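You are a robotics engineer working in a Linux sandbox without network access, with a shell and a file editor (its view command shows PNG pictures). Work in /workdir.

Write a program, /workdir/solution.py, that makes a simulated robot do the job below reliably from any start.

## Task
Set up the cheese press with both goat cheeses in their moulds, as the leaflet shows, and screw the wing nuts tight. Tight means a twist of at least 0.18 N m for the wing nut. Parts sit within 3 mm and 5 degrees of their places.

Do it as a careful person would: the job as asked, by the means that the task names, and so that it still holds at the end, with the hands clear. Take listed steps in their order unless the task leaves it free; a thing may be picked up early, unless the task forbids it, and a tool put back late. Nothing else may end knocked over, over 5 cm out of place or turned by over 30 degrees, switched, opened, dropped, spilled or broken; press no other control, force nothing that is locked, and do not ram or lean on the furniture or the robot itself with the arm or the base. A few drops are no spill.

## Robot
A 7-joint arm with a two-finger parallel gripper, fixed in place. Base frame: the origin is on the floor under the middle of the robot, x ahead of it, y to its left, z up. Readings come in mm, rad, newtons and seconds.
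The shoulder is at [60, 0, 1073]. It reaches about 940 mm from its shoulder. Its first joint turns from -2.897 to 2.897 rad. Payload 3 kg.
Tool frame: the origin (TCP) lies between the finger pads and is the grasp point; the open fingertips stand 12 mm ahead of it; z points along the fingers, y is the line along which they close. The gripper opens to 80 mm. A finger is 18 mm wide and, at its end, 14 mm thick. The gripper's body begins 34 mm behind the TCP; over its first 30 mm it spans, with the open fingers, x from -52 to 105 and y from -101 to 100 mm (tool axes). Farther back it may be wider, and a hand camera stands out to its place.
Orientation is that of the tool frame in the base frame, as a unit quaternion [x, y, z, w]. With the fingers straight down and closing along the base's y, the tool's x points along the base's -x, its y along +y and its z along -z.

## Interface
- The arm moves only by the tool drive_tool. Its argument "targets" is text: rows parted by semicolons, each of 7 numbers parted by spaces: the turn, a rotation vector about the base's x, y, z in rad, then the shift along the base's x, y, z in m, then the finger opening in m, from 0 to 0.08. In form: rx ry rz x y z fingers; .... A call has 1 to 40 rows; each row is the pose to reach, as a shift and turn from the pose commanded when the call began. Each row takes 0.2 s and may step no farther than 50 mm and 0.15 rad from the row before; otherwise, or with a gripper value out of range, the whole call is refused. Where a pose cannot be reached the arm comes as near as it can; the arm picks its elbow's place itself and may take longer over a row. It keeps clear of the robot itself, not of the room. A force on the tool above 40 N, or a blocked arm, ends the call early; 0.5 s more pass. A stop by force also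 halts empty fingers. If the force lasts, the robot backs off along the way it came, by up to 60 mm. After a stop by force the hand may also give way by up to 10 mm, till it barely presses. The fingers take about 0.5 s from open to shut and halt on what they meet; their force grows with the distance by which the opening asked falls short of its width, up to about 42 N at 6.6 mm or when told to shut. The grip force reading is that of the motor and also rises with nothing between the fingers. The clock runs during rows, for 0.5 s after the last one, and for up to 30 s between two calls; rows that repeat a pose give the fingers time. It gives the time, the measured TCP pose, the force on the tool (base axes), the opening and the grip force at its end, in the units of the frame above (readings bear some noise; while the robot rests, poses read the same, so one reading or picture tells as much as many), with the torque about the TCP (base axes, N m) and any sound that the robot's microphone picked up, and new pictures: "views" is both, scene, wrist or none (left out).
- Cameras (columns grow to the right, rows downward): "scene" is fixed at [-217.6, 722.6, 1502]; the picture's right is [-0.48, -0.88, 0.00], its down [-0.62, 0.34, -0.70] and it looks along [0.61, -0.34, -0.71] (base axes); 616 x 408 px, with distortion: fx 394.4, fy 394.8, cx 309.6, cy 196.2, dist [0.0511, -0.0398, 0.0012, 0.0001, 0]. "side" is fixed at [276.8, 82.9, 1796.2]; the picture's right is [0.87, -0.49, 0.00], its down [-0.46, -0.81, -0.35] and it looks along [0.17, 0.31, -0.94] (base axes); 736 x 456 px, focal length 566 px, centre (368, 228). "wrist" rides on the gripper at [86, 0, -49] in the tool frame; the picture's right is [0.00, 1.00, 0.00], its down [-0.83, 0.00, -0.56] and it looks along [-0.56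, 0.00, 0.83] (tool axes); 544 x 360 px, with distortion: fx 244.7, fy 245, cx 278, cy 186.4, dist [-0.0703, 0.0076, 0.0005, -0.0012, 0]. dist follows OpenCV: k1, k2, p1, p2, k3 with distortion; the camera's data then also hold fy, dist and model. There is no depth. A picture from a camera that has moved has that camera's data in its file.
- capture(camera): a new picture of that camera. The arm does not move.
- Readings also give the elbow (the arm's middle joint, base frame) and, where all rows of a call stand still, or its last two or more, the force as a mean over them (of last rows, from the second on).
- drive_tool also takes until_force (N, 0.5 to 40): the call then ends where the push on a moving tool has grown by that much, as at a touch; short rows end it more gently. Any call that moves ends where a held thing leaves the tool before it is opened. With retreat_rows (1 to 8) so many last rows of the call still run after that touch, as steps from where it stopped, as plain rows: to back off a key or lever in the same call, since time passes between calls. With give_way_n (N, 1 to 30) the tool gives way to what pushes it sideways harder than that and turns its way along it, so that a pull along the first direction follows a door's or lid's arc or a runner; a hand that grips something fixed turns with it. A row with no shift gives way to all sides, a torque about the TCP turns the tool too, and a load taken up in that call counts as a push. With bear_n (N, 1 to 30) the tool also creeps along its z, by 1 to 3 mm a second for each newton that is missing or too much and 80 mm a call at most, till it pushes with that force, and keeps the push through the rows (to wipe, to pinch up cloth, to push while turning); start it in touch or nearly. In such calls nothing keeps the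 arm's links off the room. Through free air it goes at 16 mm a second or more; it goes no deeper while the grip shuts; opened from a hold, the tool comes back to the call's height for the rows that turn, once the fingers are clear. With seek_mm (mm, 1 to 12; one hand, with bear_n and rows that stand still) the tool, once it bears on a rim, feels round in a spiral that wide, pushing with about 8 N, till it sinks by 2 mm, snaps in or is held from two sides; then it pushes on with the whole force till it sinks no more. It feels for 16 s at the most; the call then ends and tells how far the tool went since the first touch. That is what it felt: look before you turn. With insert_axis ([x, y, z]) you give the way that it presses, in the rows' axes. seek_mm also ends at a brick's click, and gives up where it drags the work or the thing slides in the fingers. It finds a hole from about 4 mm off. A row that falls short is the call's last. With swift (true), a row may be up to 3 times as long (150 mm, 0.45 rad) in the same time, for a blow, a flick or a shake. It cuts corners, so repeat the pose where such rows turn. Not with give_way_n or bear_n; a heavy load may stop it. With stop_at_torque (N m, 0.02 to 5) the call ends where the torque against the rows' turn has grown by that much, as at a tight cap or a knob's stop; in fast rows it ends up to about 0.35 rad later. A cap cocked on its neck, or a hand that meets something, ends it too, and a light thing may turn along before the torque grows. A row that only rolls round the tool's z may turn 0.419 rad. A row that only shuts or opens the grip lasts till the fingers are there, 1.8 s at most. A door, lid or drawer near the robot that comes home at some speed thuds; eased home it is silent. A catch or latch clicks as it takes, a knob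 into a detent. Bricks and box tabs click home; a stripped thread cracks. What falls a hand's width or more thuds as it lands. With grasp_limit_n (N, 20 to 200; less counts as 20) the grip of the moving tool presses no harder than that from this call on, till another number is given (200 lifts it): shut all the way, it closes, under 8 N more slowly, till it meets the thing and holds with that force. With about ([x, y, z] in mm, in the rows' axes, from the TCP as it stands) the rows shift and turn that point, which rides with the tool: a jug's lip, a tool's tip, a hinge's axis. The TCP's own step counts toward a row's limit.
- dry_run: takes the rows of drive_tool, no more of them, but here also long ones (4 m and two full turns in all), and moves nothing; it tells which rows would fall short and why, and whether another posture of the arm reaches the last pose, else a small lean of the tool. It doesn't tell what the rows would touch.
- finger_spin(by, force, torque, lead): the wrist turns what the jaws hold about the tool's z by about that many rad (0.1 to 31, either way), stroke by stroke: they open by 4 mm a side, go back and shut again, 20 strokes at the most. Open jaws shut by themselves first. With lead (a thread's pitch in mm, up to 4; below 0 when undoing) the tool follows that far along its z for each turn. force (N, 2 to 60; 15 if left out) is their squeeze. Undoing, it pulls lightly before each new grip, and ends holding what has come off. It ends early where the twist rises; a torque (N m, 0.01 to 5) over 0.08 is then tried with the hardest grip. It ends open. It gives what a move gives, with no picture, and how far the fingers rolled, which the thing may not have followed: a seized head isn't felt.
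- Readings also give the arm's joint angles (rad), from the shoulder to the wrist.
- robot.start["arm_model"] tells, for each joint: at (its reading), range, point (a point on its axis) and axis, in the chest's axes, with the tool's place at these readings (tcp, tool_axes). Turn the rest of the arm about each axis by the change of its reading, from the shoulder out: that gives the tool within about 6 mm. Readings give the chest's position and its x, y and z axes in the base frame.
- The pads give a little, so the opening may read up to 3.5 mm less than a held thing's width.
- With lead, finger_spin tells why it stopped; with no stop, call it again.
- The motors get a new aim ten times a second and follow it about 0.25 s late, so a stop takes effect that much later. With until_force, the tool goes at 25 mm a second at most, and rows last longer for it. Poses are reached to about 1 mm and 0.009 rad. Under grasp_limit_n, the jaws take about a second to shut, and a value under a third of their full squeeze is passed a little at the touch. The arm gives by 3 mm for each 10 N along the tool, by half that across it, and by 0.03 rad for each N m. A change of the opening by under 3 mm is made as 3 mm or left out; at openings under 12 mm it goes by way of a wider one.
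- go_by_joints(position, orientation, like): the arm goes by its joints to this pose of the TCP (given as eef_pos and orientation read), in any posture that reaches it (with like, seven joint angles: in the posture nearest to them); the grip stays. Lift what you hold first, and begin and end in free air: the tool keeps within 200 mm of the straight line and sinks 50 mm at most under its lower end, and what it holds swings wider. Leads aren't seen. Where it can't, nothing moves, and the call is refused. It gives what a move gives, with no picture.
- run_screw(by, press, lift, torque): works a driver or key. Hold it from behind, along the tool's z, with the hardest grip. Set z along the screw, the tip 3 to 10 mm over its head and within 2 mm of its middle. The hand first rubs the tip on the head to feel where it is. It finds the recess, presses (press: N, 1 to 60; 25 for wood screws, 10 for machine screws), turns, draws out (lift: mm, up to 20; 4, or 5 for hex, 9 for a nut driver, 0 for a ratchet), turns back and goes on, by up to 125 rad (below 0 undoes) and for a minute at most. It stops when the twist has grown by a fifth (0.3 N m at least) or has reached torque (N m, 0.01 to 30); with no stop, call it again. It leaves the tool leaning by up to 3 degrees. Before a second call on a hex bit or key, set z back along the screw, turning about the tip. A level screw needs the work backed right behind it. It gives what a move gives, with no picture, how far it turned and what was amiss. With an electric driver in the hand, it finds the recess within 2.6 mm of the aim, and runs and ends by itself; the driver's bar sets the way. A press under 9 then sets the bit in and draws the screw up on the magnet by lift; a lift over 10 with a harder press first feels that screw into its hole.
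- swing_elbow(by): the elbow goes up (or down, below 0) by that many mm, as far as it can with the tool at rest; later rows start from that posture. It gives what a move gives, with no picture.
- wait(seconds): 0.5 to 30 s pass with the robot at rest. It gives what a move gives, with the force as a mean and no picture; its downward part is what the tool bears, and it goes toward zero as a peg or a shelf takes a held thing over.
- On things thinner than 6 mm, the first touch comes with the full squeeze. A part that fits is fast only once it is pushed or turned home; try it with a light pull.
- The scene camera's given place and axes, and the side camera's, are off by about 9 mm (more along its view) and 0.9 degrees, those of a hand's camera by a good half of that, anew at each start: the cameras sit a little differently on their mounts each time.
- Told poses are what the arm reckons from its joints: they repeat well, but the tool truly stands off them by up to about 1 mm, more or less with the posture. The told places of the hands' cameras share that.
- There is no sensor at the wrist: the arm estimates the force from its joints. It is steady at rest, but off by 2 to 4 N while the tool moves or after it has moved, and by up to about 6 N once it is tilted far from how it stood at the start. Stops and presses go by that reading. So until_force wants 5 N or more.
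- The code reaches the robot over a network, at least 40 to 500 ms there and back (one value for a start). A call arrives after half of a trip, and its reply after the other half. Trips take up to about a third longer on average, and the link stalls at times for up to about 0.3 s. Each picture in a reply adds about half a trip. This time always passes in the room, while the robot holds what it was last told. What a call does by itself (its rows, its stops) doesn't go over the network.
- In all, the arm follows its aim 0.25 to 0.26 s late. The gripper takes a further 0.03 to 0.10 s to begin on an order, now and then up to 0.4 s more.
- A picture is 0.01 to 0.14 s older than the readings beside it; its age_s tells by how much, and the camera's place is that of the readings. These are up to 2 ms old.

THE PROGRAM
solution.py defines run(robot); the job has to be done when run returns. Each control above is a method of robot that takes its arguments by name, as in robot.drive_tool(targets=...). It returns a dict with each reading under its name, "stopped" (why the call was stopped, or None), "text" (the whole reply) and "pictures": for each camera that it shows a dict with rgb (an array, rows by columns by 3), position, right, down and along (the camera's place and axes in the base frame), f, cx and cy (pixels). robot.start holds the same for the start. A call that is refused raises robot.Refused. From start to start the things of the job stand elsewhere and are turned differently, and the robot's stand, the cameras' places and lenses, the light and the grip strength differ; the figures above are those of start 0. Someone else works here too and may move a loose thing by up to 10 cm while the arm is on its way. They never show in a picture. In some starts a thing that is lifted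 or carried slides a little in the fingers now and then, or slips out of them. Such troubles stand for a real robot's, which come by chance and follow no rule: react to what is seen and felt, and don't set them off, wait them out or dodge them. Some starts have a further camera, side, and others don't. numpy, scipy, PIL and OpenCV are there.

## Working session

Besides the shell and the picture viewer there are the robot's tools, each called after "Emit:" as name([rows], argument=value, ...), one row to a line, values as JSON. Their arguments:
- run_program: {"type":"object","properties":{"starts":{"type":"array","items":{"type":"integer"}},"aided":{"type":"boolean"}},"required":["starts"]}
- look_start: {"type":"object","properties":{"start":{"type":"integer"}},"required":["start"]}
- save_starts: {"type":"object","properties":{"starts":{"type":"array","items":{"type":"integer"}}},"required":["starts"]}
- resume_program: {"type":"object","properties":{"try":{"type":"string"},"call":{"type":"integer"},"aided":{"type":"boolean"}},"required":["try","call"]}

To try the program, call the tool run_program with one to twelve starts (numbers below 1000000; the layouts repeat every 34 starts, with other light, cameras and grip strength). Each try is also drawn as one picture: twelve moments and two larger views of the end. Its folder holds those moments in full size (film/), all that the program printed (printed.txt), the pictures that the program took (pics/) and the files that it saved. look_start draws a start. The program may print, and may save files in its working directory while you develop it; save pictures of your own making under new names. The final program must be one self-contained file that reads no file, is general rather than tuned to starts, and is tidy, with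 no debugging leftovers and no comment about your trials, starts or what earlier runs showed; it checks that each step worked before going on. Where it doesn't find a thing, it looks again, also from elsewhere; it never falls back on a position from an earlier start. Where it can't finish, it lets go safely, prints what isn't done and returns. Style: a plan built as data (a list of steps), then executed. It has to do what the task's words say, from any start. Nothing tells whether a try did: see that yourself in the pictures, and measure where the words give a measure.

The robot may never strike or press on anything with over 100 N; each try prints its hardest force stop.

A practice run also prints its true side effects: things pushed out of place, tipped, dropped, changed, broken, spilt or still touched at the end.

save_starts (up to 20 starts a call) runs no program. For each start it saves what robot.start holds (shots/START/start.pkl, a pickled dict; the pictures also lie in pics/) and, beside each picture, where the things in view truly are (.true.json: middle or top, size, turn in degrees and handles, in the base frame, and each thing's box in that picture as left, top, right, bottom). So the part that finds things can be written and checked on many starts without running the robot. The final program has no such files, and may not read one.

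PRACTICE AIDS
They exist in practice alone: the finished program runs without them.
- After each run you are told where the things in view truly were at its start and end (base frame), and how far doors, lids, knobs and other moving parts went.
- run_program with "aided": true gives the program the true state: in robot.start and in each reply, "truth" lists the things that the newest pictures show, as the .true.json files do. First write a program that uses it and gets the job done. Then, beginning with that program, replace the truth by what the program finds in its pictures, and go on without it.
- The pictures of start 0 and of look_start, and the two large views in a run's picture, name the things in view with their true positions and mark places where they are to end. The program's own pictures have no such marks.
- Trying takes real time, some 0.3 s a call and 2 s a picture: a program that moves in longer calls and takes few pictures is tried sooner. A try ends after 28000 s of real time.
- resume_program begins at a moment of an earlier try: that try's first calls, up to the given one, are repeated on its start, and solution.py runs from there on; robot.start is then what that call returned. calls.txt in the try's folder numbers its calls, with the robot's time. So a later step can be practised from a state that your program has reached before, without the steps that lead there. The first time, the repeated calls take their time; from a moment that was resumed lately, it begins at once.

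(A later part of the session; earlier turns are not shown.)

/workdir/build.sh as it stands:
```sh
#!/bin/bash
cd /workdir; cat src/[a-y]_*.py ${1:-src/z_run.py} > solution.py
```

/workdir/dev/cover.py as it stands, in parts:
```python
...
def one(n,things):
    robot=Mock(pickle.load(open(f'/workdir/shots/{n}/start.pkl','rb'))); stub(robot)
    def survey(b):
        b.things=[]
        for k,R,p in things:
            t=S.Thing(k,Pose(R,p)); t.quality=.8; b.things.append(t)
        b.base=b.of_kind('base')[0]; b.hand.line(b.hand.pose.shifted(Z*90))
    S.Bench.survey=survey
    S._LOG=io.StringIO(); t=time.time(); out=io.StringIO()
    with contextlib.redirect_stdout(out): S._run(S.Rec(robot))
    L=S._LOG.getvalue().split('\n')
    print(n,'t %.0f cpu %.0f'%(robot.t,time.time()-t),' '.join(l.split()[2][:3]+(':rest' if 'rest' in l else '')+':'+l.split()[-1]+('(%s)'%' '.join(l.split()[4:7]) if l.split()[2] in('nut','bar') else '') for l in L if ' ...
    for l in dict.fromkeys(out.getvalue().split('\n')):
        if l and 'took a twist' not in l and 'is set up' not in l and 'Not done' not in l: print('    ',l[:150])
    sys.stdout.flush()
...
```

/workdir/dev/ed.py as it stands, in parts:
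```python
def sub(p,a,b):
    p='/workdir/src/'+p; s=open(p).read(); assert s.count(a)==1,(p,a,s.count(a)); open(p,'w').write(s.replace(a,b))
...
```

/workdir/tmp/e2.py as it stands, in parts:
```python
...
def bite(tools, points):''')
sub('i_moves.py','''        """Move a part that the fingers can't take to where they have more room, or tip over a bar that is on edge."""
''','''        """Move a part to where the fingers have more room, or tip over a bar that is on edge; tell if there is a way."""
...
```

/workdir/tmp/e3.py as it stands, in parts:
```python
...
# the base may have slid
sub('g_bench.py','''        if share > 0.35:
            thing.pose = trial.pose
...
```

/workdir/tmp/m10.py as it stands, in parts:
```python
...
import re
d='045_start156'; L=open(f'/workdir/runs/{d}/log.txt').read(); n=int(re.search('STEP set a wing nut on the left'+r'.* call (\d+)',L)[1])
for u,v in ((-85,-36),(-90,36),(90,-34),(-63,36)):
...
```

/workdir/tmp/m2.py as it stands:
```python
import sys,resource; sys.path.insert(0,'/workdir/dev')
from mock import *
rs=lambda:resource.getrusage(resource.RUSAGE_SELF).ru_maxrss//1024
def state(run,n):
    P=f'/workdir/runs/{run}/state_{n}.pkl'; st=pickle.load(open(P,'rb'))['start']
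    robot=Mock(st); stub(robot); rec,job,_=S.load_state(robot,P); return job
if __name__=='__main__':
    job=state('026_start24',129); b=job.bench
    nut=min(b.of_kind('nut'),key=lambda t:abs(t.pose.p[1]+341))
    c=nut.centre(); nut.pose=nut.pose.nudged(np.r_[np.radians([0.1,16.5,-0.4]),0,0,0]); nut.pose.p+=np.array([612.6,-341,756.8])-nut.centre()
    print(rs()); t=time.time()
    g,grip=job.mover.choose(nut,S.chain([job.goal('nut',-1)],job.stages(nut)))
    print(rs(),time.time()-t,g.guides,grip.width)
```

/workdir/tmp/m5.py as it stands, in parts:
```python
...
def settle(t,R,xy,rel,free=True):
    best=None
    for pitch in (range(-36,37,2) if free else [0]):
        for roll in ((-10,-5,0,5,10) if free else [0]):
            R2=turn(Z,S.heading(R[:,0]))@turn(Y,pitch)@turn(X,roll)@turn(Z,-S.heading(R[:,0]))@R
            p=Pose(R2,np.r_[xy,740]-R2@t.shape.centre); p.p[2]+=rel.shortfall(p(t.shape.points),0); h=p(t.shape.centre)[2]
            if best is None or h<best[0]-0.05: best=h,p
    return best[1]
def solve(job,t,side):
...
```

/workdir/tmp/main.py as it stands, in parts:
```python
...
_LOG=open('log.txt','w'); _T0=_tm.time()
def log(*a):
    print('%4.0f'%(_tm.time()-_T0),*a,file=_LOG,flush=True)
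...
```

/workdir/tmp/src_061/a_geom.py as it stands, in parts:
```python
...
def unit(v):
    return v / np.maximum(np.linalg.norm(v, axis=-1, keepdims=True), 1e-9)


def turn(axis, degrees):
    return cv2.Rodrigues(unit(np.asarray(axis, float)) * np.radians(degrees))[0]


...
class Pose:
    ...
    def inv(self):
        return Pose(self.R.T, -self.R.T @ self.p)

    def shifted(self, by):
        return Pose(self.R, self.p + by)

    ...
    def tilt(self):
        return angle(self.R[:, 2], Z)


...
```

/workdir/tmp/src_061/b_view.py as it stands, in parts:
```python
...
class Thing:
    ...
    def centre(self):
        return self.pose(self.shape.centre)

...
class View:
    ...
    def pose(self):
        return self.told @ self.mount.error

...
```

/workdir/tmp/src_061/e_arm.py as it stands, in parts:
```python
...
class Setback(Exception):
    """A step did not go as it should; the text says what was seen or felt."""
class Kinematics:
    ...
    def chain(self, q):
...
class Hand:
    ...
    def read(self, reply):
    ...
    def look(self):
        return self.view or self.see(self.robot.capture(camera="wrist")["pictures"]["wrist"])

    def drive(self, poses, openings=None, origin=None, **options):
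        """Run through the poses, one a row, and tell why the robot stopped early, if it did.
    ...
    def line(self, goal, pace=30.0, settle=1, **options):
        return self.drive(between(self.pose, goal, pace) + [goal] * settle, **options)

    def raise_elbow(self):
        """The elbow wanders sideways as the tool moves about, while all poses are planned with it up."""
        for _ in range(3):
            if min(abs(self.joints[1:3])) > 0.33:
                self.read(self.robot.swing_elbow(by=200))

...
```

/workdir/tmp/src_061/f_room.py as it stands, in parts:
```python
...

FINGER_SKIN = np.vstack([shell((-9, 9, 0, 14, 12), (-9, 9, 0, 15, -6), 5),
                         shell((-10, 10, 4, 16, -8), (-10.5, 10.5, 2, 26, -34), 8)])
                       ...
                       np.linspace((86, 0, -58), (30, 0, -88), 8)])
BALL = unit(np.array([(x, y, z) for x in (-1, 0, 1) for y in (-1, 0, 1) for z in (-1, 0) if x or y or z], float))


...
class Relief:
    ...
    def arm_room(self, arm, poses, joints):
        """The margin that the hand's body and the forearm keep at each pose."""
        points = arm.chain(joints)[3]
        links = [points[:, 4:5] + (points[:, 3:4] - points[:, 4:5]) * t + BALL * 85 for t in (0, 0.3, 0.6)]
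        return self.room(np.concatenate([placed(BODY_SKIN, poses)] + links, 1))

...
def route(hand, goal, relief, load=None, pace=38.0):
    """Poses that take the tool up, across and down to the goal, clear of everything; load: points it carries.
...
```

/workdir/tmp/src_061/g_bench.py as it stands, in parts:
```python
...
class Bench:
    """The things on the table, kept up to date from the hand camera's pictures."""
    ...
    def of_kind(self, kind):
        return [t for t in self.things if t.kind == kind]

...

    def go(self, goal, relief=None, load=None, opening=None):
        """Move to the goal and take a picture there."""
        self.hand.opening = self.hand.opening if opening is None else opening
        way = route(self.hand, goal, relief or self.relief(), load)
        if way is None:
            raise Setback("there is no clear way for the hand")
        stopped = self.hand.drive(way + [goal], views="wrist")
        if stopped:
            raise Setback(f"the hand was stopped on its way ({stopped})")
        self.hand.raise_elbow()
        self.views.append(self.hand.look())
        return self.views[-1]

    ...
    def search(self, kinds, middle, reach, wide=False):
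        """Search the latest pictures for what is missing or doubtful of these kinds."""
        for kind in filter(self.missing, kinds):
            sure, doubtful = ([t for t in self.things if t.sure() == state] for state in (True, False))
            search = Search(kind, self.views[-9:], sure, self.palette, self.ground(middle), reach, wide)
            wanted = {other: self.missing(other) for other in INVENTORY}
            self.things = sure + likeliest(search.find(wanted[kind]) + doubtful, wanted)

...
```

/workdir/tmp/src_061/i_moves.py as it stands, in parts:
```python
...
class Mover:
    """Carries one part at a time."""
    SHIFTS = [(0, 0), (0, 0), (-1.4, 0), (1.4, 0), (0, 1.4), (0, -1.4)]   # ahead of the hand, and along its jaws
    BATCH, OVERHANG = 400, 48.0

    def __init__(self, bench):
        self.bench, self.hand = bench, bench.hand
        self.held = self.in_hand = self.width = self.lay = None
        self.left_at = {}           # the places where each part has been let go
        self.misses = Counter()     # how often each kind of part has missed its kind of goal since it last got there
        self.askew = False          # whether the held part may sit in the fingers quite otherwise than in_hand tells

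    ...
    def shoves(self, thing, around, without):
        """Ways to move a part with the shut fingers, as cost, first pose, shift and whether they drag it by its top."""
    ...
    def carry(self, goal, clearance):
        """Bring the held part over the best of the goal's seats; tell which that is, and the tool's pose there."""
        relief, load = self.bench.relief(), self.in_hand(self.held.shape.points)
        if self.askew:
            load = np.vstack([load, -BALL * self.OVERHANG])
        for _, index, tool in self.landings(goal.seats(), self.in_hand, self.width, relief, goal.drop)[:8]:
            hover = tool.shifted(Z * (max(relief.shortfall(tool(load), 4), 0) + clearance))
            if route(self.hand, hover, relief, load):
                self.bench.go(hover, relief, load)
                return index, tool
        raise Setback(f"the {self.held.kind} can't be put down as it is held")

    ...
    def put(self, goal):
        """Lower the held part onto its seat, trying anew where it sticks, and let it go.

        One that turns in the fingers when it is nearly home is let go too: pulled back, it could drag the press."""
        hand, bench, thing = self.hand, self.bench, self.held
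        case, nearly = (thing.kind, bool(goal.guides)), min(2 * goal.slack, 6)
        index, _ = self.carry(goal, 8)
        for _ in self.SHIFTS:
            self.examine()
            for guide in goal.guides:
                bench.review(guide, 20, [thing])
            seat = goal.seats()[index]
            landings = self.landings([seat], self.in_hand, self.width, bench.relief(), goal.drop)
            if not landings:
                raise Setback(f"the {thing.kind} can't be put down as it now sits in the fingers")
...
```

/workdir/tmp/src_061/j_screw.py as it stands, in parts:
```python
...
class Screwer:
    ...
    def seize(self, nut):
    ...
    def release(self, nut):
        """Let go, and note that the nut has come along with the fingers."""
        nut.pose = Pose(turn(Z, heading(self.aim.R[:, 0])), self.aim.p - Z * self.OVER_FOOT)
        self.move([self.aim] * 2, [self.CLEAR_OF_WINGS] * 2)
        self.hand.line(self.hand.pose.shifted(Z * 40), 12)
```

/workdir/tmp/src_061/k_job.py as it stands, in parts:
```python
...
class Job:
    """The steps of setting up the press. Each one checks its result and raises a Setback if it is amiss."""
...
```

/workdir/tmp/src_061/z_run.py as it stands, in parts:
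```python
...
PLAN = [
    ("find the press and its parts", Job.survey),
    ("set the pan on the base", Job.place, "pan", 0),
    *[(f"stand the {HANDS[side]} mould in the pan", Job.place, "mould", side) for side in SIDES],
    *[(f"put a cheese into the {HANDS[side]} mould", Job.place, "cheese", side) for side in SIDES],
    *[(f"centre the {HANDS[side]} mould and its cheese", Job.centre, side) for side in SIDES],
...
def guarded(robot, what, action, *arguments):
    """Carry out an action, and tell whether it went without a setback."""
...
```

```bash
cd /workdir && diff -r src tmp/src_061 && cat > tmp/e.py <<'E'
import sys; sys.path.insert(0,'dev')
from ed import *
sub('f_room.py','''FINGER_SKIN = ''','''def dome(radius, spacing):
    """Points on the lower half of a ball."""
    count = int(2 * np.pi * (radius / spacing) ** 2)
    depth, bearing = np.linspace(0, 1, count), np.arange(count) * np.pi * (3 - np.sqrt(5))
    ring = np.sqrt(1 - depth ** 2)
    return radius * np.c_[ring * np.cos(bearing), ring * np.sin(bearing), -depth]


FINGER_SKIN = ''')
sub('f_room.py','''BALL = unit(np.array([(x, y, z) for x in (-1, 0, 1) for y in (-1, 0, 1) for z in (-1, 0) if x or y or z], float))
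''','''# The forearm passes the wrist on one side: balls so far back from the wrist and so far along its hinge.
FOREARM = [(back, aside, dome(radius, 22)) for back, aside, radius in
           ((0, 0, 75), (0, 85, 58), (65, 85, 52), (130, 65, 58), (200, 20, 80), (280, 0, 80))]
''')
sub('f_room.py','''        points = arm.chain(joints)[3]
        links = [points[:, 4:5] + (points[:, 3:4] - points[:, 4:5]) * t + BALL * 85 for t in (0, 0.3, 0.6)]
''','''        axes, points = arm.chain(joints)[2:]
        links = [points[:, 5:6] - axes[:, 4:5] * back + axes[:, 5:6] * aside + ball for back, aside, ball in FOREARM]
''')
sub('i_moves.py','-BALL * self.OVERHANG','dome(self.OVERHANG, 25)')
sub('g_bench.py','''    def go(self, goal, relief=None, load=None, opening=None):
        """Move to the goal and take a picture there."""
        self.hand.opening = self.hand.opening if opening is None else opening
        way = route(self.hand, goal, relief or self.relief(), load)
        if way is None:
            raise Setback("there is no clear way for the hand")
        stopped = self.hand.drive(way + [goal], views="wrist")
        if stopped:
            raise Setback(f"the hand was stopped on its way ({stopped})")
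        self.hand.raise_elbow()
        self.views.append''','''    def travel(self, goal, relief, load=None, **options):
        way = route(self.hand, goal, relief, load)
        if way is None:
            raise Setback("there is no clear way for the hand")
        stopped = self.hand.drive(way + [goal], **options)
        if stopped:
            raise Setback(f"the hand was stopped on its way ({stopped})")
        self.hand.raise_elbow()

    def go(self, goal, relief=None, opening=None):
        """Move to the goal and take a picture there."""
        self.hand.opening = self.hand.opening if opening is None else opening
        self.travel(goal, relief or self.relief(), views="wrist")
        self.views.append''')
sub('i_moves.py','''        """Bring the held part over the best of the goal's seats; tell which that is, and the tool's pose there."""
        relief, load = self.bench.relief(), self.in_hand(self.held.shape.points)
''','''        """Bring the held part over the best of the goal's seats, and tell which that is.

        The last stretch down is felt, since the part may have come to hang lower on the way."""
        hand, bench = self.hand, self.bench
        relief, load = bench.relief(), self.in_hand(self.held.shape.points)
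''')
sub('i_moves.py','''            if route(self.hand, hover, relief, load):
                self.bench.go(hover, relief, load)
                return index, tool
''','''            high = hover.shifted(Z * self.SAG)
            if route(hand, high, relief, load):
                bench.travel(high, relief, load)
                if hand.line(hover, 5, until_force=8, views="wrist"):
                    hand.line(hand.pose.shifted(Z * 12), 4)
                bench.views.append(hand.look())
                return index
''')
sub('i_moves.py','index, _ = self.carry(goal, 8)','index = self.carry(goal, 8)')
sub('i_moves.py','BATCH, OVERHANG = 400, 48.0','BATCH, OVERHANG, SAG = 400, 48.0, 30.0')
E
python3 tmp/e.py; grep -n "\.go(" src/*.py dev/trace.py; cat dev/trace.py dev/rest.py
```

```text
src/g_bench.py:69:                return self.go(poses[i], relief, opening=OPEN)
src/g_bench.py:81:                self.go(high[0], relief, opening=OPEN)
src/g_bench.py:88:            self.go(self.arm.upright_at(spot + Z * 1130), ceiling)
src/i_moves.py:123:        bench.go(Pose(tool.R, (*tool.p[:2], thing.pose(thing.shape.skin)[:, 2].max() + 35)), around, opening=0.0)
src/i_moves.py:146:        self.bench.go(tool.shifted(Z * 35), relief, opening=opening)
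src/i_moves.py:172:        bench.go(tool.shifted(Z * rise), opening=grip.opening)
src/j_screw.py:33:        self.bench.go(self.aim.shifted(Z * 36), opening=self.CLEAR_OF_WINGS)


# ---- dev only: record every call, log, checkpoints
import pickle as _pk, time as _tm, sys as _sys, os as _os
_LOG=open('log.txt','w'); _T0=_tm.time()
def log(*a):
    print('%4.0f'%(_tm.time()-_T0),*a,file=_LOG,flush=True)
def f1(v): return '['+' '.join('%.1f'%x for x in np.ravel(v))+']'
def fp(a,b):
    s=a.step_to(b); return 'd'+f1(s[3:])+' r'+f1(np.degrees(s[:3]))
class Rec:
    def __init__(s,robot,n=0):
        s.robot,s.start,s.Refused,s.n,s.truth=robot,robot.start,robot.Refused,n,[]; s.tape=open('tape.pkl' if type(robot).__name__!='Mock' else _os.devnull,'wb'); _pk.dump(('start',{},robot.start),s.tape)
    def __getattr__(s,name):
        def call(**k):
            s.n+=1
            r=getattr(s.robot,name)(**k); _pk.dump((name,k,r),s.tape)
            if r.get('truth'): s.truth=r['truth']
            o={a:b for a,b in k.items() if a!='targets'}
            rows=k['targets'].count(';')+1 if 'targets' in k else ''
            if 'eef_pos' in r: log(f'#{s.n}',name[:5],rows,o or '','t%.0f'%r['time_s'],f1(r['eef_pos']),'F'+f1(r['wrist_force']),'M%.2f'%r['moment'][2],'w%.1f g%.1f'%(r['grip_width'],r['gripper_force']),'q3 %.2f q7 %.2f'%(r['joint angles'][2],r['joint angles'][6]),r['stopped'] or '',*[f'{a}={r[a]}' for a in r if 'sound' in a])
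            return r
        return call
_NAMES={'cheese press base':'base','whey pan':'pan','cheese mould':'mould','fresh goat cheese':'cheese','wooden follower':'follower','pressure bar':'bar','wing nut':'nut'}
def versus(rec,t):
    c=[x for x in rec.truth if _NAMES.get(x['name'])==t.kind]
    if not c: return ''
    x=min(c,key=lambda x:np.linalg.norm(x['centre']-t.centre()))
    return 'err'+f1(t.centre()-x['centre'])+' tilt %.1f/%d'%(t.pose.tilt(),x['tilt'])
def save_state(rec,job,name,**extra):
    bench=job.bench; h=bench.hand
    _pk.dump(dict(n=rec.n,start={k:v for k,v in rec.start.items() if k!='pictures'},things=[(t.kind,t.pose.R,t.pose.p,t.quality,False) for t in bench.things],parts={k:bench.things.index(t) for k,t in job.parts.items() if t in bench.things},mount=(h.mount.error.R,h.mount.error.p),bias=(h.bias.R,h.bias.p),opening=h.opening,green=bench.palette.green,tints=bench.palette.tints,table_z=bench.table_z,**extra),open(f'state_{name}.pkl','wb'))

def load_state(robot,path):
    S=_pk.load(open(path,'rb')); rec=Rec(robot,S['n']); rec.start=S['start']; job=Job(rec); hand=job.hand; hand.mount.error=Pose(*S['mount']); hand.bias=Pose(*S['bias']); hand.opening=S['opening']; hand.read(robot.start)
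    bench=job.bench; bench.palette.green,bench.palette.tints,bench.table_z=S['green'],S['tints'],S['table_z']
    for k,R,p,q,fx in S['things']:
        t=Thing(k,Pose(R,p)); t.quality=q; bench.things.append(t)
    bench.base=bench.of_kind('base')[0]
    job.parts={k:bench.things[i] for k,i in S.get('parts',{}).items()}
    if 'parts' not in S:
        for t,x in zip(bench.things,S['things']):
            if x[4]: job.parts[t.kind,0 if t.kind in('pan','bar') else int(np.sign(bench.base.pose.inv()(t.pose.p)[0]))]=t
    return rec,job,S
def _wrap(cls,name,before=None,after=None):
    f=getattr(cls,name)
    def g(self,*a,**k):
        x=before(self,*a,**k) if before else None
        r=f(self,*a,**k)
        if after: after(self,x,r,*a,**k)
        return r
    setattr(cls,name,g)
def _att(t): return 'tilt %.0f roll %.0f'%(t.pose.tilt(),np.degrees(np.arcsin(t.pose.R[2,0])))
_wrap(Bench,'inspect',lambda s,t:t.pose,lambda s,p0,r,t:log('INSPECT',t.kind,r,'q%.2f'%t.quality,f1(t.centre()),fp(p0,t.pose),_att(t),versus(s.hand.robot,t)))
_wrap(Bench,'refit',lambda s,t,*a:t.pose,lambda s,p0,r,t,*a:log('REFIT',t.kind,r and 'q%.2f'%r,fp(p0,t.pose),versus(s.hand.robot,t)))
_wrap(Bench,'refind',None,lambda s,x,r,t:log('REFOUND',t.kind,'q%.2f'%t.quality,f1(t.centre()),_att(t)))
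_wrap(Bench,'survey',None,lambda s,x,r:log('SURVEY','mount',fp(Pose(),s.hand.mount.error),'base',f1(s.base.pose.p),' '.join('%s:%.2f'%(t.kind[:4],t.quality) for t in s.things)))
_wrap(Mover,'choose',None,lambda s,x,r,t,goals:log('NOCHOICE',t.kind) if r[0] is None else log('CHOOSE',t.kind,'final' if r[0].guides else 'rest','w%.0f o%.0f c%.1f %s lean %.0f'%(r[1].width,r[1].opening,r[1].cost,'makeshift'*bool(r[1].makeshift),angle((t.pose@r[1].pose).R[:,2],-Z))))
_wrap(Mover,'examine',lambda s:s.in_hand,lambda s,h0,r:log('EXAM','q%.2f'%s.held.quality,fp(h0,s.in_hand)))
_wrap(Mover,'let_go',lambda s,seat:log('LETGO gap %.1f'%((s.hand.pose@s.in_hand).p[2]-seat.p[2]),'lean %.0f'%angle(s.hand.pose.R[:,2],-Z)))
_wrap(Job,'gap',None,lambda s,x,r,side:log('GAP',side,'%.2f'%r))
_wrap(Setback,'__init__',lambda s,*a:log('SETBACK',*a))
_wrap(Job,'seated',None,lambda s,x,r,t,side:log('SEATED',t.kind,side,r,'q%.2f'%t.quality,f1(s.seat(t.kind,side).inv()(t.centre())-t.shape.centre),'tilt %.1f'%t.pose.tilt()) if np.linalg.norm(s.seat(t.kind,side).p-t.pose.p)<25 else None)
_wrap(Screwer,'tighten',lambda s:s.hand.robot.n,lambda s,n,r:log('TIGHT %.2f'%r,'calls',s.hand.robot.n-n))

_wrap(Bench,'go',None,lambda s,x,r,goal,*a,**k:log('SHORT',fp(s.hand.pose,goal)) if np.linalg.norm(s.hand.pose.p-goal.p)>2.5 or np.linalg.norm(s.hand.pose.step_to(goal)[:3])>0.025 else None)


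# ---- dev only: go on from a saved state (tmp/resume.json: start -> [run, call, number of steps])
import json as _js
def run(robot):
    start=_os.getcwd().split('start')[-1].split('_')[0]; opts=_js.load(open('/workdir/tmp/resume.json'))[start]
    import re as _re
    def when(o):
        L=open(f'/workdir/runs/{o[0]}_start{start}/log.txt').read(); return abs(float(_re.search(r'#%d .*? t(\d+) '%o[1],L)[1])-robot.start['time_s'])
    d,n,count=min(opts,key=when) if isinstance(opts[0],list) else opts
    rec,job,S=load_state(robot,f'/workdir/runs/{d}_start{start}/state_{n}.pkl')
    first=[s[0] for s in PLAN].index(S['step'])
    try:
        for what,action,*a in PLAN[first:first+count]:
            for _ in range(4):
                log('STEP',what,'call',rec.n)
                if not job.mover.held: save_state(rec,job,str(rec.n),step=what)
                if guarded(rec,what,action,job,*a): break
                guarded(rec,'free the hand',job.mover.recover)
            else: break
    except Exception:
        import traceback; print(traceback.format_exc()[-900:])
    log('END',[(t['name'][-4:],t['centre'],t['tilt']) for t in rec.truth]); rec.save()
```

```bash
cd /workdir && python3 - <<'E'
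import sys; sys.path.insert(0,'dev')
from ed import *
sub('i_moves.py','dome(self.OVERHANG, 25)','-dome(self.OVERHANG, 25)')
E
./mkrest.sh; cat > tmp/m11.py <<'E'
# whole plan on the mock from the state after the survey
import sys; sys.path.insert(0,'/workdir/tmp')
from m2 import *
import re,io,contextlib,glob
def inspect(s,t): t.quality=.8; return True
S.Bench.inspect=inspect
S.Job.centre=lambda s,side:None
def one(d,what='set the pan',edit=None,skip=('tighten','check')):
    L=open(f'/workdir/runs/{d}/log.txt').read()
    n=int(re.search('STEP '+what+r'.* call (\d+)',L)[1]); job=state(d,n); b=job.bench
    if edit: edit(job)
    S._LOG=io.StringIO(); out=io.StringIO(); t=time.time()
    first=[i for i,s in enumerate(S.PLAN) if s[0].startswith(what)][0]
    with contextlib.redirect_stdout(out):
        for w,action,*a in S.PLAN[first:]:
            if w.startswith(skip): continue
            if w.startswith('run the'):
                nut=job.parts['nut',a[0]]; job.screwer.seize(nut); job.screwer.turn(200,18,.7); job.screwer.release(nut); continue
            for _ in range(3):
                if S.guarded(job.hand.robot,w,action,job,*a): break
                S.guarded(job.hand.robot,'free',job.mover.recover)
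            else: print('FAILED',w); break
    L=S._LOG.getvalue().split('\n')
    print(d,int(d.split('start')[1])%34,'cpu %.0f'%(time.time()-t),' '.join(l.split()[2][:3]+(':rest' if 'rest' in l else '')+':'+l.split()[-1] for l in L if 'CHOOSE' in l))
    for l in dict.fromkeys(out.getvalue().split('\n')):
        if l: print('    ',l[:150])
    sys.stdout.flush()
if __name__=='__main__':
    for d in sys.argv[1:]: one(d)
E
export OMP_NUM_THREADS=1 OPENBLAS_NUM_THREADS=1; time python3 tmp/m11.py 045_start155
```

```text
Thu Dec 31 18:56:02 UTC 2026
045_start155 19 cpu 42 pan:1 mou:1 mou:1 che:1 che:1 fol:1 fol:18 bar:2 nut:rest:0 nut:0 nut:rest:45 nut:0
     Moving the nut to where it can be taken.
real	0m43.093s
user	0m42.083s
sys	0m0.957s
```

```bash
cd /workdir && export OMP_NUM_THREADS=1 OPENBLAS_NUM_THREADS=1; grep -E "CHOOSE|NOCHOICE|SETBACK" runs/045_start155/log.txt | cut -c1-100; python3 - <<'E' > tmp/lay.txt
import glob
seen={}
for d in sorted(glob.glob('runs/04[025]_start*')+glob.glob('runs/034_start*')+glob.glob('runs/031_start*'),reverse=True):
    seen.setdefault(int(d.split('start')[1])%34,d.split('/')[1])
print(*[seen[k] for k in sorted(seen)],sep='\n')
E
wc -l tmp/lay.txt; (python3 tmp/m11.py $(sed -n 1~2p tmp/lay.txt) > tmp/c1.txt 2>&1 &  python3 tmp/m11.py $(sed -n 2~2p tmp/lay.txt) > tmp/c2.txt 2>&1; wait); cat tmp/c1.txt tmp/c2.txt
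```

```text
 357 CHOOSE pan final w2 o14 c0.0  lean 0
 407 CHOOSE mould final w56 o70 c1.0  lean 0
 464 CHOOSE mould final w56 o70 c1.0  lean 0
 519 CHOOSE cheese final w46 o60 c1.0  lean 1
 561 CHOOSE cheese final w46 o60 c1.0  lean 1
 727 CHOOSE follower final w22 o36 c1.0  lean 0
 790 CHOOSE follower final w22 o36 c2.2  lean 15
 851 CHOOSE bar final w30 o44 c2.7  lean 0
 908 CHOOSE nut rest w13 o33 c2.2 makeshift lean 5
 954 CHOOSE nut final w45 o65 c4.4  lean 0
1009 CHOOSE nut rest w12 o32 c3.3 makeshift lean 25
1066 CHOOSE nut final w45 o65 c4.4  lean 0
33 tmp/lay.txt
Still running in the background as job /tmp/bash_jobs.1000/731d19ee59ba (pid 20801).
```

```bash
cd /workdir && cat tmp/c1.txt tmp/c2.txt
```

```text
034_start68 0 cpu 38 pan:1 mou:1 mou:0 che:2 che:2 fol:2 fol:11 bar:1 nut:rest:0 nut:0 nut:rest:5 nut:0
034_start70 2 cpu 37 pan:4 mou:0 mou:0 che:1 che:13 fol:1 fol:1 bar:1 nut:rest:0 nut:0 nut:rest:25 nut:0
042_start140 4 cpu 28 pan:1 mou:0 mou:2 che:1 che:20 fol:0 fol:1 bar:5 nut:0 nut:rest:25 nut:0
042_start142 6 cpu 40 pan:5 mou:1 mou:1 che:1 che:2 fol:11 fol:42 bar:12 nut:rest:15 nut:rest:15 nut:5 nut:5
042_start144 8 cpu 41 pan:5 mou:1 mou:16 che:1 che:0 fol:0 fol:1 bar:6 nut:rest:15 nut:rest:5 nut:0 nut:rest:15 nut:0
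042_start146 10 cpu 28 pan:2 mou:0 mou:0 che:1 che:0 fol:0 fol:1 bar:11 nut:5 nut:0
042_start148 12 cpu 37 pan:10 mou:0 mou:10 che:1 che:1 fol:2 fol:1 bar:22 nut:5 nut:rest:5 nut:0
042_start150 14 cpu 31 pan:1 mou:0 mou:0 che:0 che:0 fol:1 fol:1 bar:0 nut:rest:0 nut:0 nut:5
045_start152 16 cpu 31 pan:10 mou:1 mou:15 che:1 che:1 fol:1 fol:1 bar:1 nut:0 nut:5
045_start154 18 cpu 32 pan:10 mou:1 mou:0 che:1 che:1 fol:1 fol:1 bar:5 nut:rest:0 nut:5 nut:5
045_start156 20 cpu 33 pan:7 mou:0 mou:0 che:0 che:0 fol:1 fol:14 bar:3 nut:rest:15 nut:0 nut:0
045_start158 22 cpu 30 pan:1 mou:0 mou:5 che:1 che:1 fol:0 fol:17 bar:0 nut:15 nut:rest:0 nut:0
045_start160 24 cpu 27 pan:8 mou:0 mou:1 che:1 che:0 fol:1 fol:1 bar:2 nut:0 nut:5
045_start162 26 cpu 39 pan:5 mou:0 mou:0 che:0 che:0 fol:0 fol:9 bar:5 nut:rest:5 nut:0 nut:rest:15 nut:0
031_start28 28 cpu 33 pan:2 mou:1 mou:15 che:1 che:1 fol:1 fol:1 bar:0 nut:rest:0 nut:0 nut:35
040_start132 30 cpu 29 pan:10 mou:1 mou:13 che:0 che:16 fol:1 fol:13 bar:1 nut:0 nut:rest:15 nut:0
040_start135 33 cpu 51 pan:1 mou:0 mou:1 che:1 che:1 fol:0 fol:22 bar:rest:19 bar:18 nut:5 nut:rest:5 nut:0
034_start69 1 cpu 31 pan:2 mou:0 mou:0 che:0 che:2 fol:1 fol:1 bar:5 nut:0 nut:rest:15 nut:0
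034_start71 3 cpu 28 pan:11 mou:1 mou:0 che:2 che:2 fol:1 fol:16 bar:2 nut:0 nut:5
042_start141 5 cpu 30 pan:1 mou:0 mou:0 che:1 che:0 fol:1 fol:13 bar:4 nut:0 nut:rest:15 nut:0
042_start143 7 cpu 26 pan:2 mou:0 mou:0 che:0 che:6 fol:22 fol:1 bar:5 nut:0 nut:0
042_start145 9 cpu 41 pan:2 mou:0 mou:1 che:1 che:0 fol:1 fol:1 bar:rest:15 bar:0 nut:rest:0 nut:0 nut:rest:15 nut:0
042_start147 11 cpu 37 pan:10 mou:0 mou:0 che:0 che:0 fol:1 fol:20 bar:rest:10 bar:0 nut:5 nut:0
042_start149 13 cpu 29 pan:2 mou:0 mou:1 che:2 che:2 fol:1 fol:1 bar:1 nut:0 nut:5
042_start151 15 cpu 33 pan:1 mou:0 mou:0 che:1 che:1 fol:2 fol:0 bar:6 nut:15 nut:rest:15 nut:0
045_start153 17 cpu 32 pan:0 mou:0 mou:0 che:2 che:14 fol:1 fol:2 bar:5 nut:25 nut:rest:15 nut:0
045_start155 19 cpu 46 pan:1 mou:1 mou:1 che:1 che:1 fol:1 fol:18 bar:2 nut:rest:0 nut:0 nut:rest:45 nut:0
     Moving the nut to where it can be taken.
045_start157 21 cpu 31 pan:5 mou:0 mou:1 che:1 che:0 fol:1 fol:1 bar:4 nut:0 nut:rest:15 nut:0
045_start159 23 cpu 25 pan:1 mou:0 mou:0 che:1 che:1 fol:0 fol:16 bar:5 nut:0 nut:5
045_start161 25 cpu 29 pan:1 mou:0 mou:0 che:0 che:0 fol:1 fol:1 bar:2 nut:rest:5 nut:5 nut:0
045_start163 27 cpu 30 pan:21 mou:8 mou:1 che:1 che:0 fol:1 fol:4 bar:10 nut:rest:0 nut:0 nut:15
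034_start97 29 cpu 29 pan:5 mou:0 mou:14 che:24 che:14 fol:1 fol:1 bar:0 nut:rest:0 nut:0 nut:5
040_start133 31 cpu 30 pan:1 mou:0 mou:0 che:1 che:0 fol:1 fol:1 bar:0 nut:5 nut:5
```

```bash
cd /workdir && export OMP_NUM_THREADS=1 OPENBLAS_NUM_THREADS=1; cat > tmp/m12.py <<'E'
import sys; sys.path.insert(0,'/workdir/tmp')
from m5 import *
d='045_start155'; L=open(f'/workdir/runs/{d}/log.txt').read()
n=int(re.search(r'STEP set a wing nut on the right.* call (\d+)',L)[1])
rng=np.random.default_rng(int(sys.argv[1]))
for k in range(int(sys.argv[2])):
    job=state(d,n); b=job.bench; t=[x for x in b.of_kind('nut') if x not in job.parts.values()][0]
    if k==0: print(t.centre().round(),b.base.pose.inv()(t.centre()).round(),b.base.pose.p,t.pose.tilt())
    rel=b.relief(t); sh=rng.normal(0,2+2*k,2); c=t.centre()
    t.pose=settle(t,turn(Z,rng.normal(0,3+5*k))@t.pose.R,c[:2]+sh,rel,False); t0=time.time()
    print(b.base.pose.inv()(t.centre()),'r%.0f'%np.hypot(*(t.centre()-(60,0,0))[:2]),end=' ')
    c,tool,s,drag=min(job.mover.shoves(t,b.relief(),rel),key=lambda w:w[0],default=[np.inf]*4)
    if c<np.inf: print('shove',b.base.pose.R.T@s,'z',(b.base.pose.R.T@tool.R[:,2]*100),drag,'slack %.2f'%b.arm.solve([tool])[1][0],end=' ')
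    print(*solve(job,t,1),'%.0fs'%(time.time()-t0),flush=True)
E
(python3 tmp/m12.py 1 7 > tmp/c1.txt 2>&1 & python3 tmp/m5.py 3 nut 14 > tmp/c2.txt 2>&1; wait); cat tmp/c1.txt tmp/c2.txt
```

```text
[909. 239. 747.] [345. 133.   7.] [561. 363. 740.] 92.34321075679112
[345. 134.   9.] r884 shove [ 39. -46.  -0.] z [ 32.  47. -82.] True slack 0.25 drag rest final 18s
[339. 132.   9.] r878 shove [ 39. -46.  -0.] z [ 58.  50. -64.] True slack 0.32 drag rest final 15s
[341. 133.   9.] r880 shove [-60.   5.   0.] z [ 58.  50. -64.] True slack 0.30 drag rest final 15s
[347. 134.   9.] r885 shove [ 26. -54.  -0.] z [ 58.  50. -64.] True slack 0.25 rest final 9s
[341. 127.   9.] r875 shove [ 39. -46.  -0.] z [ 58.  50. -64.] True slack 0.35 rest final 7s
[351. 138.   9.] r889 shove [ 26. -54.  -0.] z [ 58.  50. -64.] True slack 0.19 drag drag rest final 26s
[339. 123.   9.] r871 shove [-57.  20.   0.] z [  6.  76. -64.] True slack 0.36 drag rest final 10s
start159 nut [153.  55.  17.] yaw127 tilt90 final 2s
start147 nut [142.  92.  10.] yaw126 tilt90 rest final 5s
start150 nut [241.  -1.  17.] yaw-1 tilt90 final 2s
start158 nut [139. 125.  16.] yaw-161 tilt123 rest final 5s
start162 nut [135.  64.  17.] yaw49 tilt90 rest final 5s
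start156 nut [258.  62.  16.] yaw65 tilt123 final 2s
start144 nut [203.  38.  16.] yaw-56 tilt123 rest final 6s
start145 nut [264. -35.  17.] yaw-19 tilt123 final 2s
start147 nut [205. 143.  17.] yaw-4 tilt123 final 2s
start147 nut [133.  89.  10.] yaw163 tilt90 rest final 5s
start155 nut [356. -42.  15.] yaw-14 tilt123 final 2s
start153 nut [184.  39.  17.] yaw-103 tilt90 final 2s
start156 nut [135.  54.  11.] yaw161 tilt90 rest final 5s
start151 nut [170.  63.  17.] yaw-40 tilt90 final 3s
```

```bash
cd /workdir && ./build.sh && cp solution.py tmp/solution_066.py && rm -rf tmp/src_066 && cp -r src tmp/src_066 && awk 'length>120' solution.py; python3 -m pyflakes solution.py 2>/dev/null; diff tmp/solution_061.py solution.py
```

```text
824a825,832
> def dome(radius, spacing):
>     """Points on the lower half of a ball."""
>     count = int(2 * np.pi * (radius / spacing) ** 2)
>     depth, bearing = np.linspace(0, 1, count), np.arange(count) * np.pi * (3 - np.sqrt(5))
>     ring = np.sqrt(1 - depth ** 2)
>     return radius * np.c_[ring * np.cos(bearing), ring * np.sin(bearing), -depth]
> 
> 
833c841,843
< BALL = unit(np.array([(x, y, z) for x in (-1, 0, 1) for y in (-1, 0, 1) for z in (-1, 0) if x or y or z], float))
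---
> # The forearm passes the wrist on one side: balls so far back from the wrist and so far along its hinge.
> FOREARM = [(back, aside, dome(radius, 22)) for back, aside, radius in
>            ((0, 0, 75), (0, 85, 58), (65, 85, 52), (130, 65, 58), (200, 20, 80), (280, 0, 80))]
901,902c911,912
<         points = arm.chain(joints)[3]
<         links = [points[:, 4:5] + (points[:, 3:4] - points[:, 4:5]) * t + BALL * 85 for t in (0, 0.3, 0.6)]
---
>         axes, points = arm.chain(joints)[2:]
>         links = [points[:, 5:6] - axes[:, 4:5] * back + axes[:, 5:6] * aside + ball for back, aside, ball in FOREARM]
983,986c993,994
<     def go(self, goal, relief=None, load=None, opening=None):
<         """Move to the goal and take a picture there."""
<         self.hand.opening = self.hand.opening if opening is None else opening
<         way = route(self.hand, goal, relief or self.relief(), load)
---
>     def travel(self, goal, relief, load=None, **options):
>         way = route(self.hand, goal, relief, load)
989c997
<         stopped = self.hand.drive(way + [goal], views="wrist")
---
>         stopped = self.hand.drive(way + [goal], **options)
992a1001,1005
> 
>     def go(self, goal, relief=None, opening=None):
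>         """Move to the goal and take a picture there."""
>         self.hand.opening = self.hand.opening if opening is None else opening
>         self.travel(goal, relief or self.relief(), views="wrist")
1328c1341
<     BATCH, OVERHANG = 400, 48.0
---
>     BATCH, OVERHANG, SAG = 400, 48.0, 30.0
1556,1557c1569,1573
<         """Bring the held part over the best of the goal's seats; tell which that is, and the tool's pose there."""
<         relief, load = self.bench.relief(), self.in_hand(self.held.shape.points)
---
>         """Bring the held part over the best of the goal's seats, and tell which that is.
> 
>         The last stretch down is felt, since the part may have come to hang lower on the way."""
>         hand, bench = self.hand, self.bench
>         relief, load = bench.relief(), self.in_hand(self.held.shape.points)
1559c1575
<             load = np.vstack([load, -BALL * self.OVERHANG])
---
>             load = np.vstack([load, -dome(self.OVERHANG, 25)])
1562,1564c1578,1584
<             if route(self.hand, hover, relief, load):
<                 self.bench.go(hover, relief, load)
<                 return index, tool
---
>             high = hover.shifted(Z * self.SAG)
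>             if route(hand, high, relief, load):
>                 bench.travel(high, relief, load)
>                 if hand.line(hover, 5, until_force=8, views="wrist"):
>                     hand.line(hand.pose.shifted(Z * 12), 4)
>                 bench.views.append(hand.look())
>                 return index
1580c1600
<         index, _ = self.carry(goal, 8)
---
>         index = self.carry(goal, 8)
```

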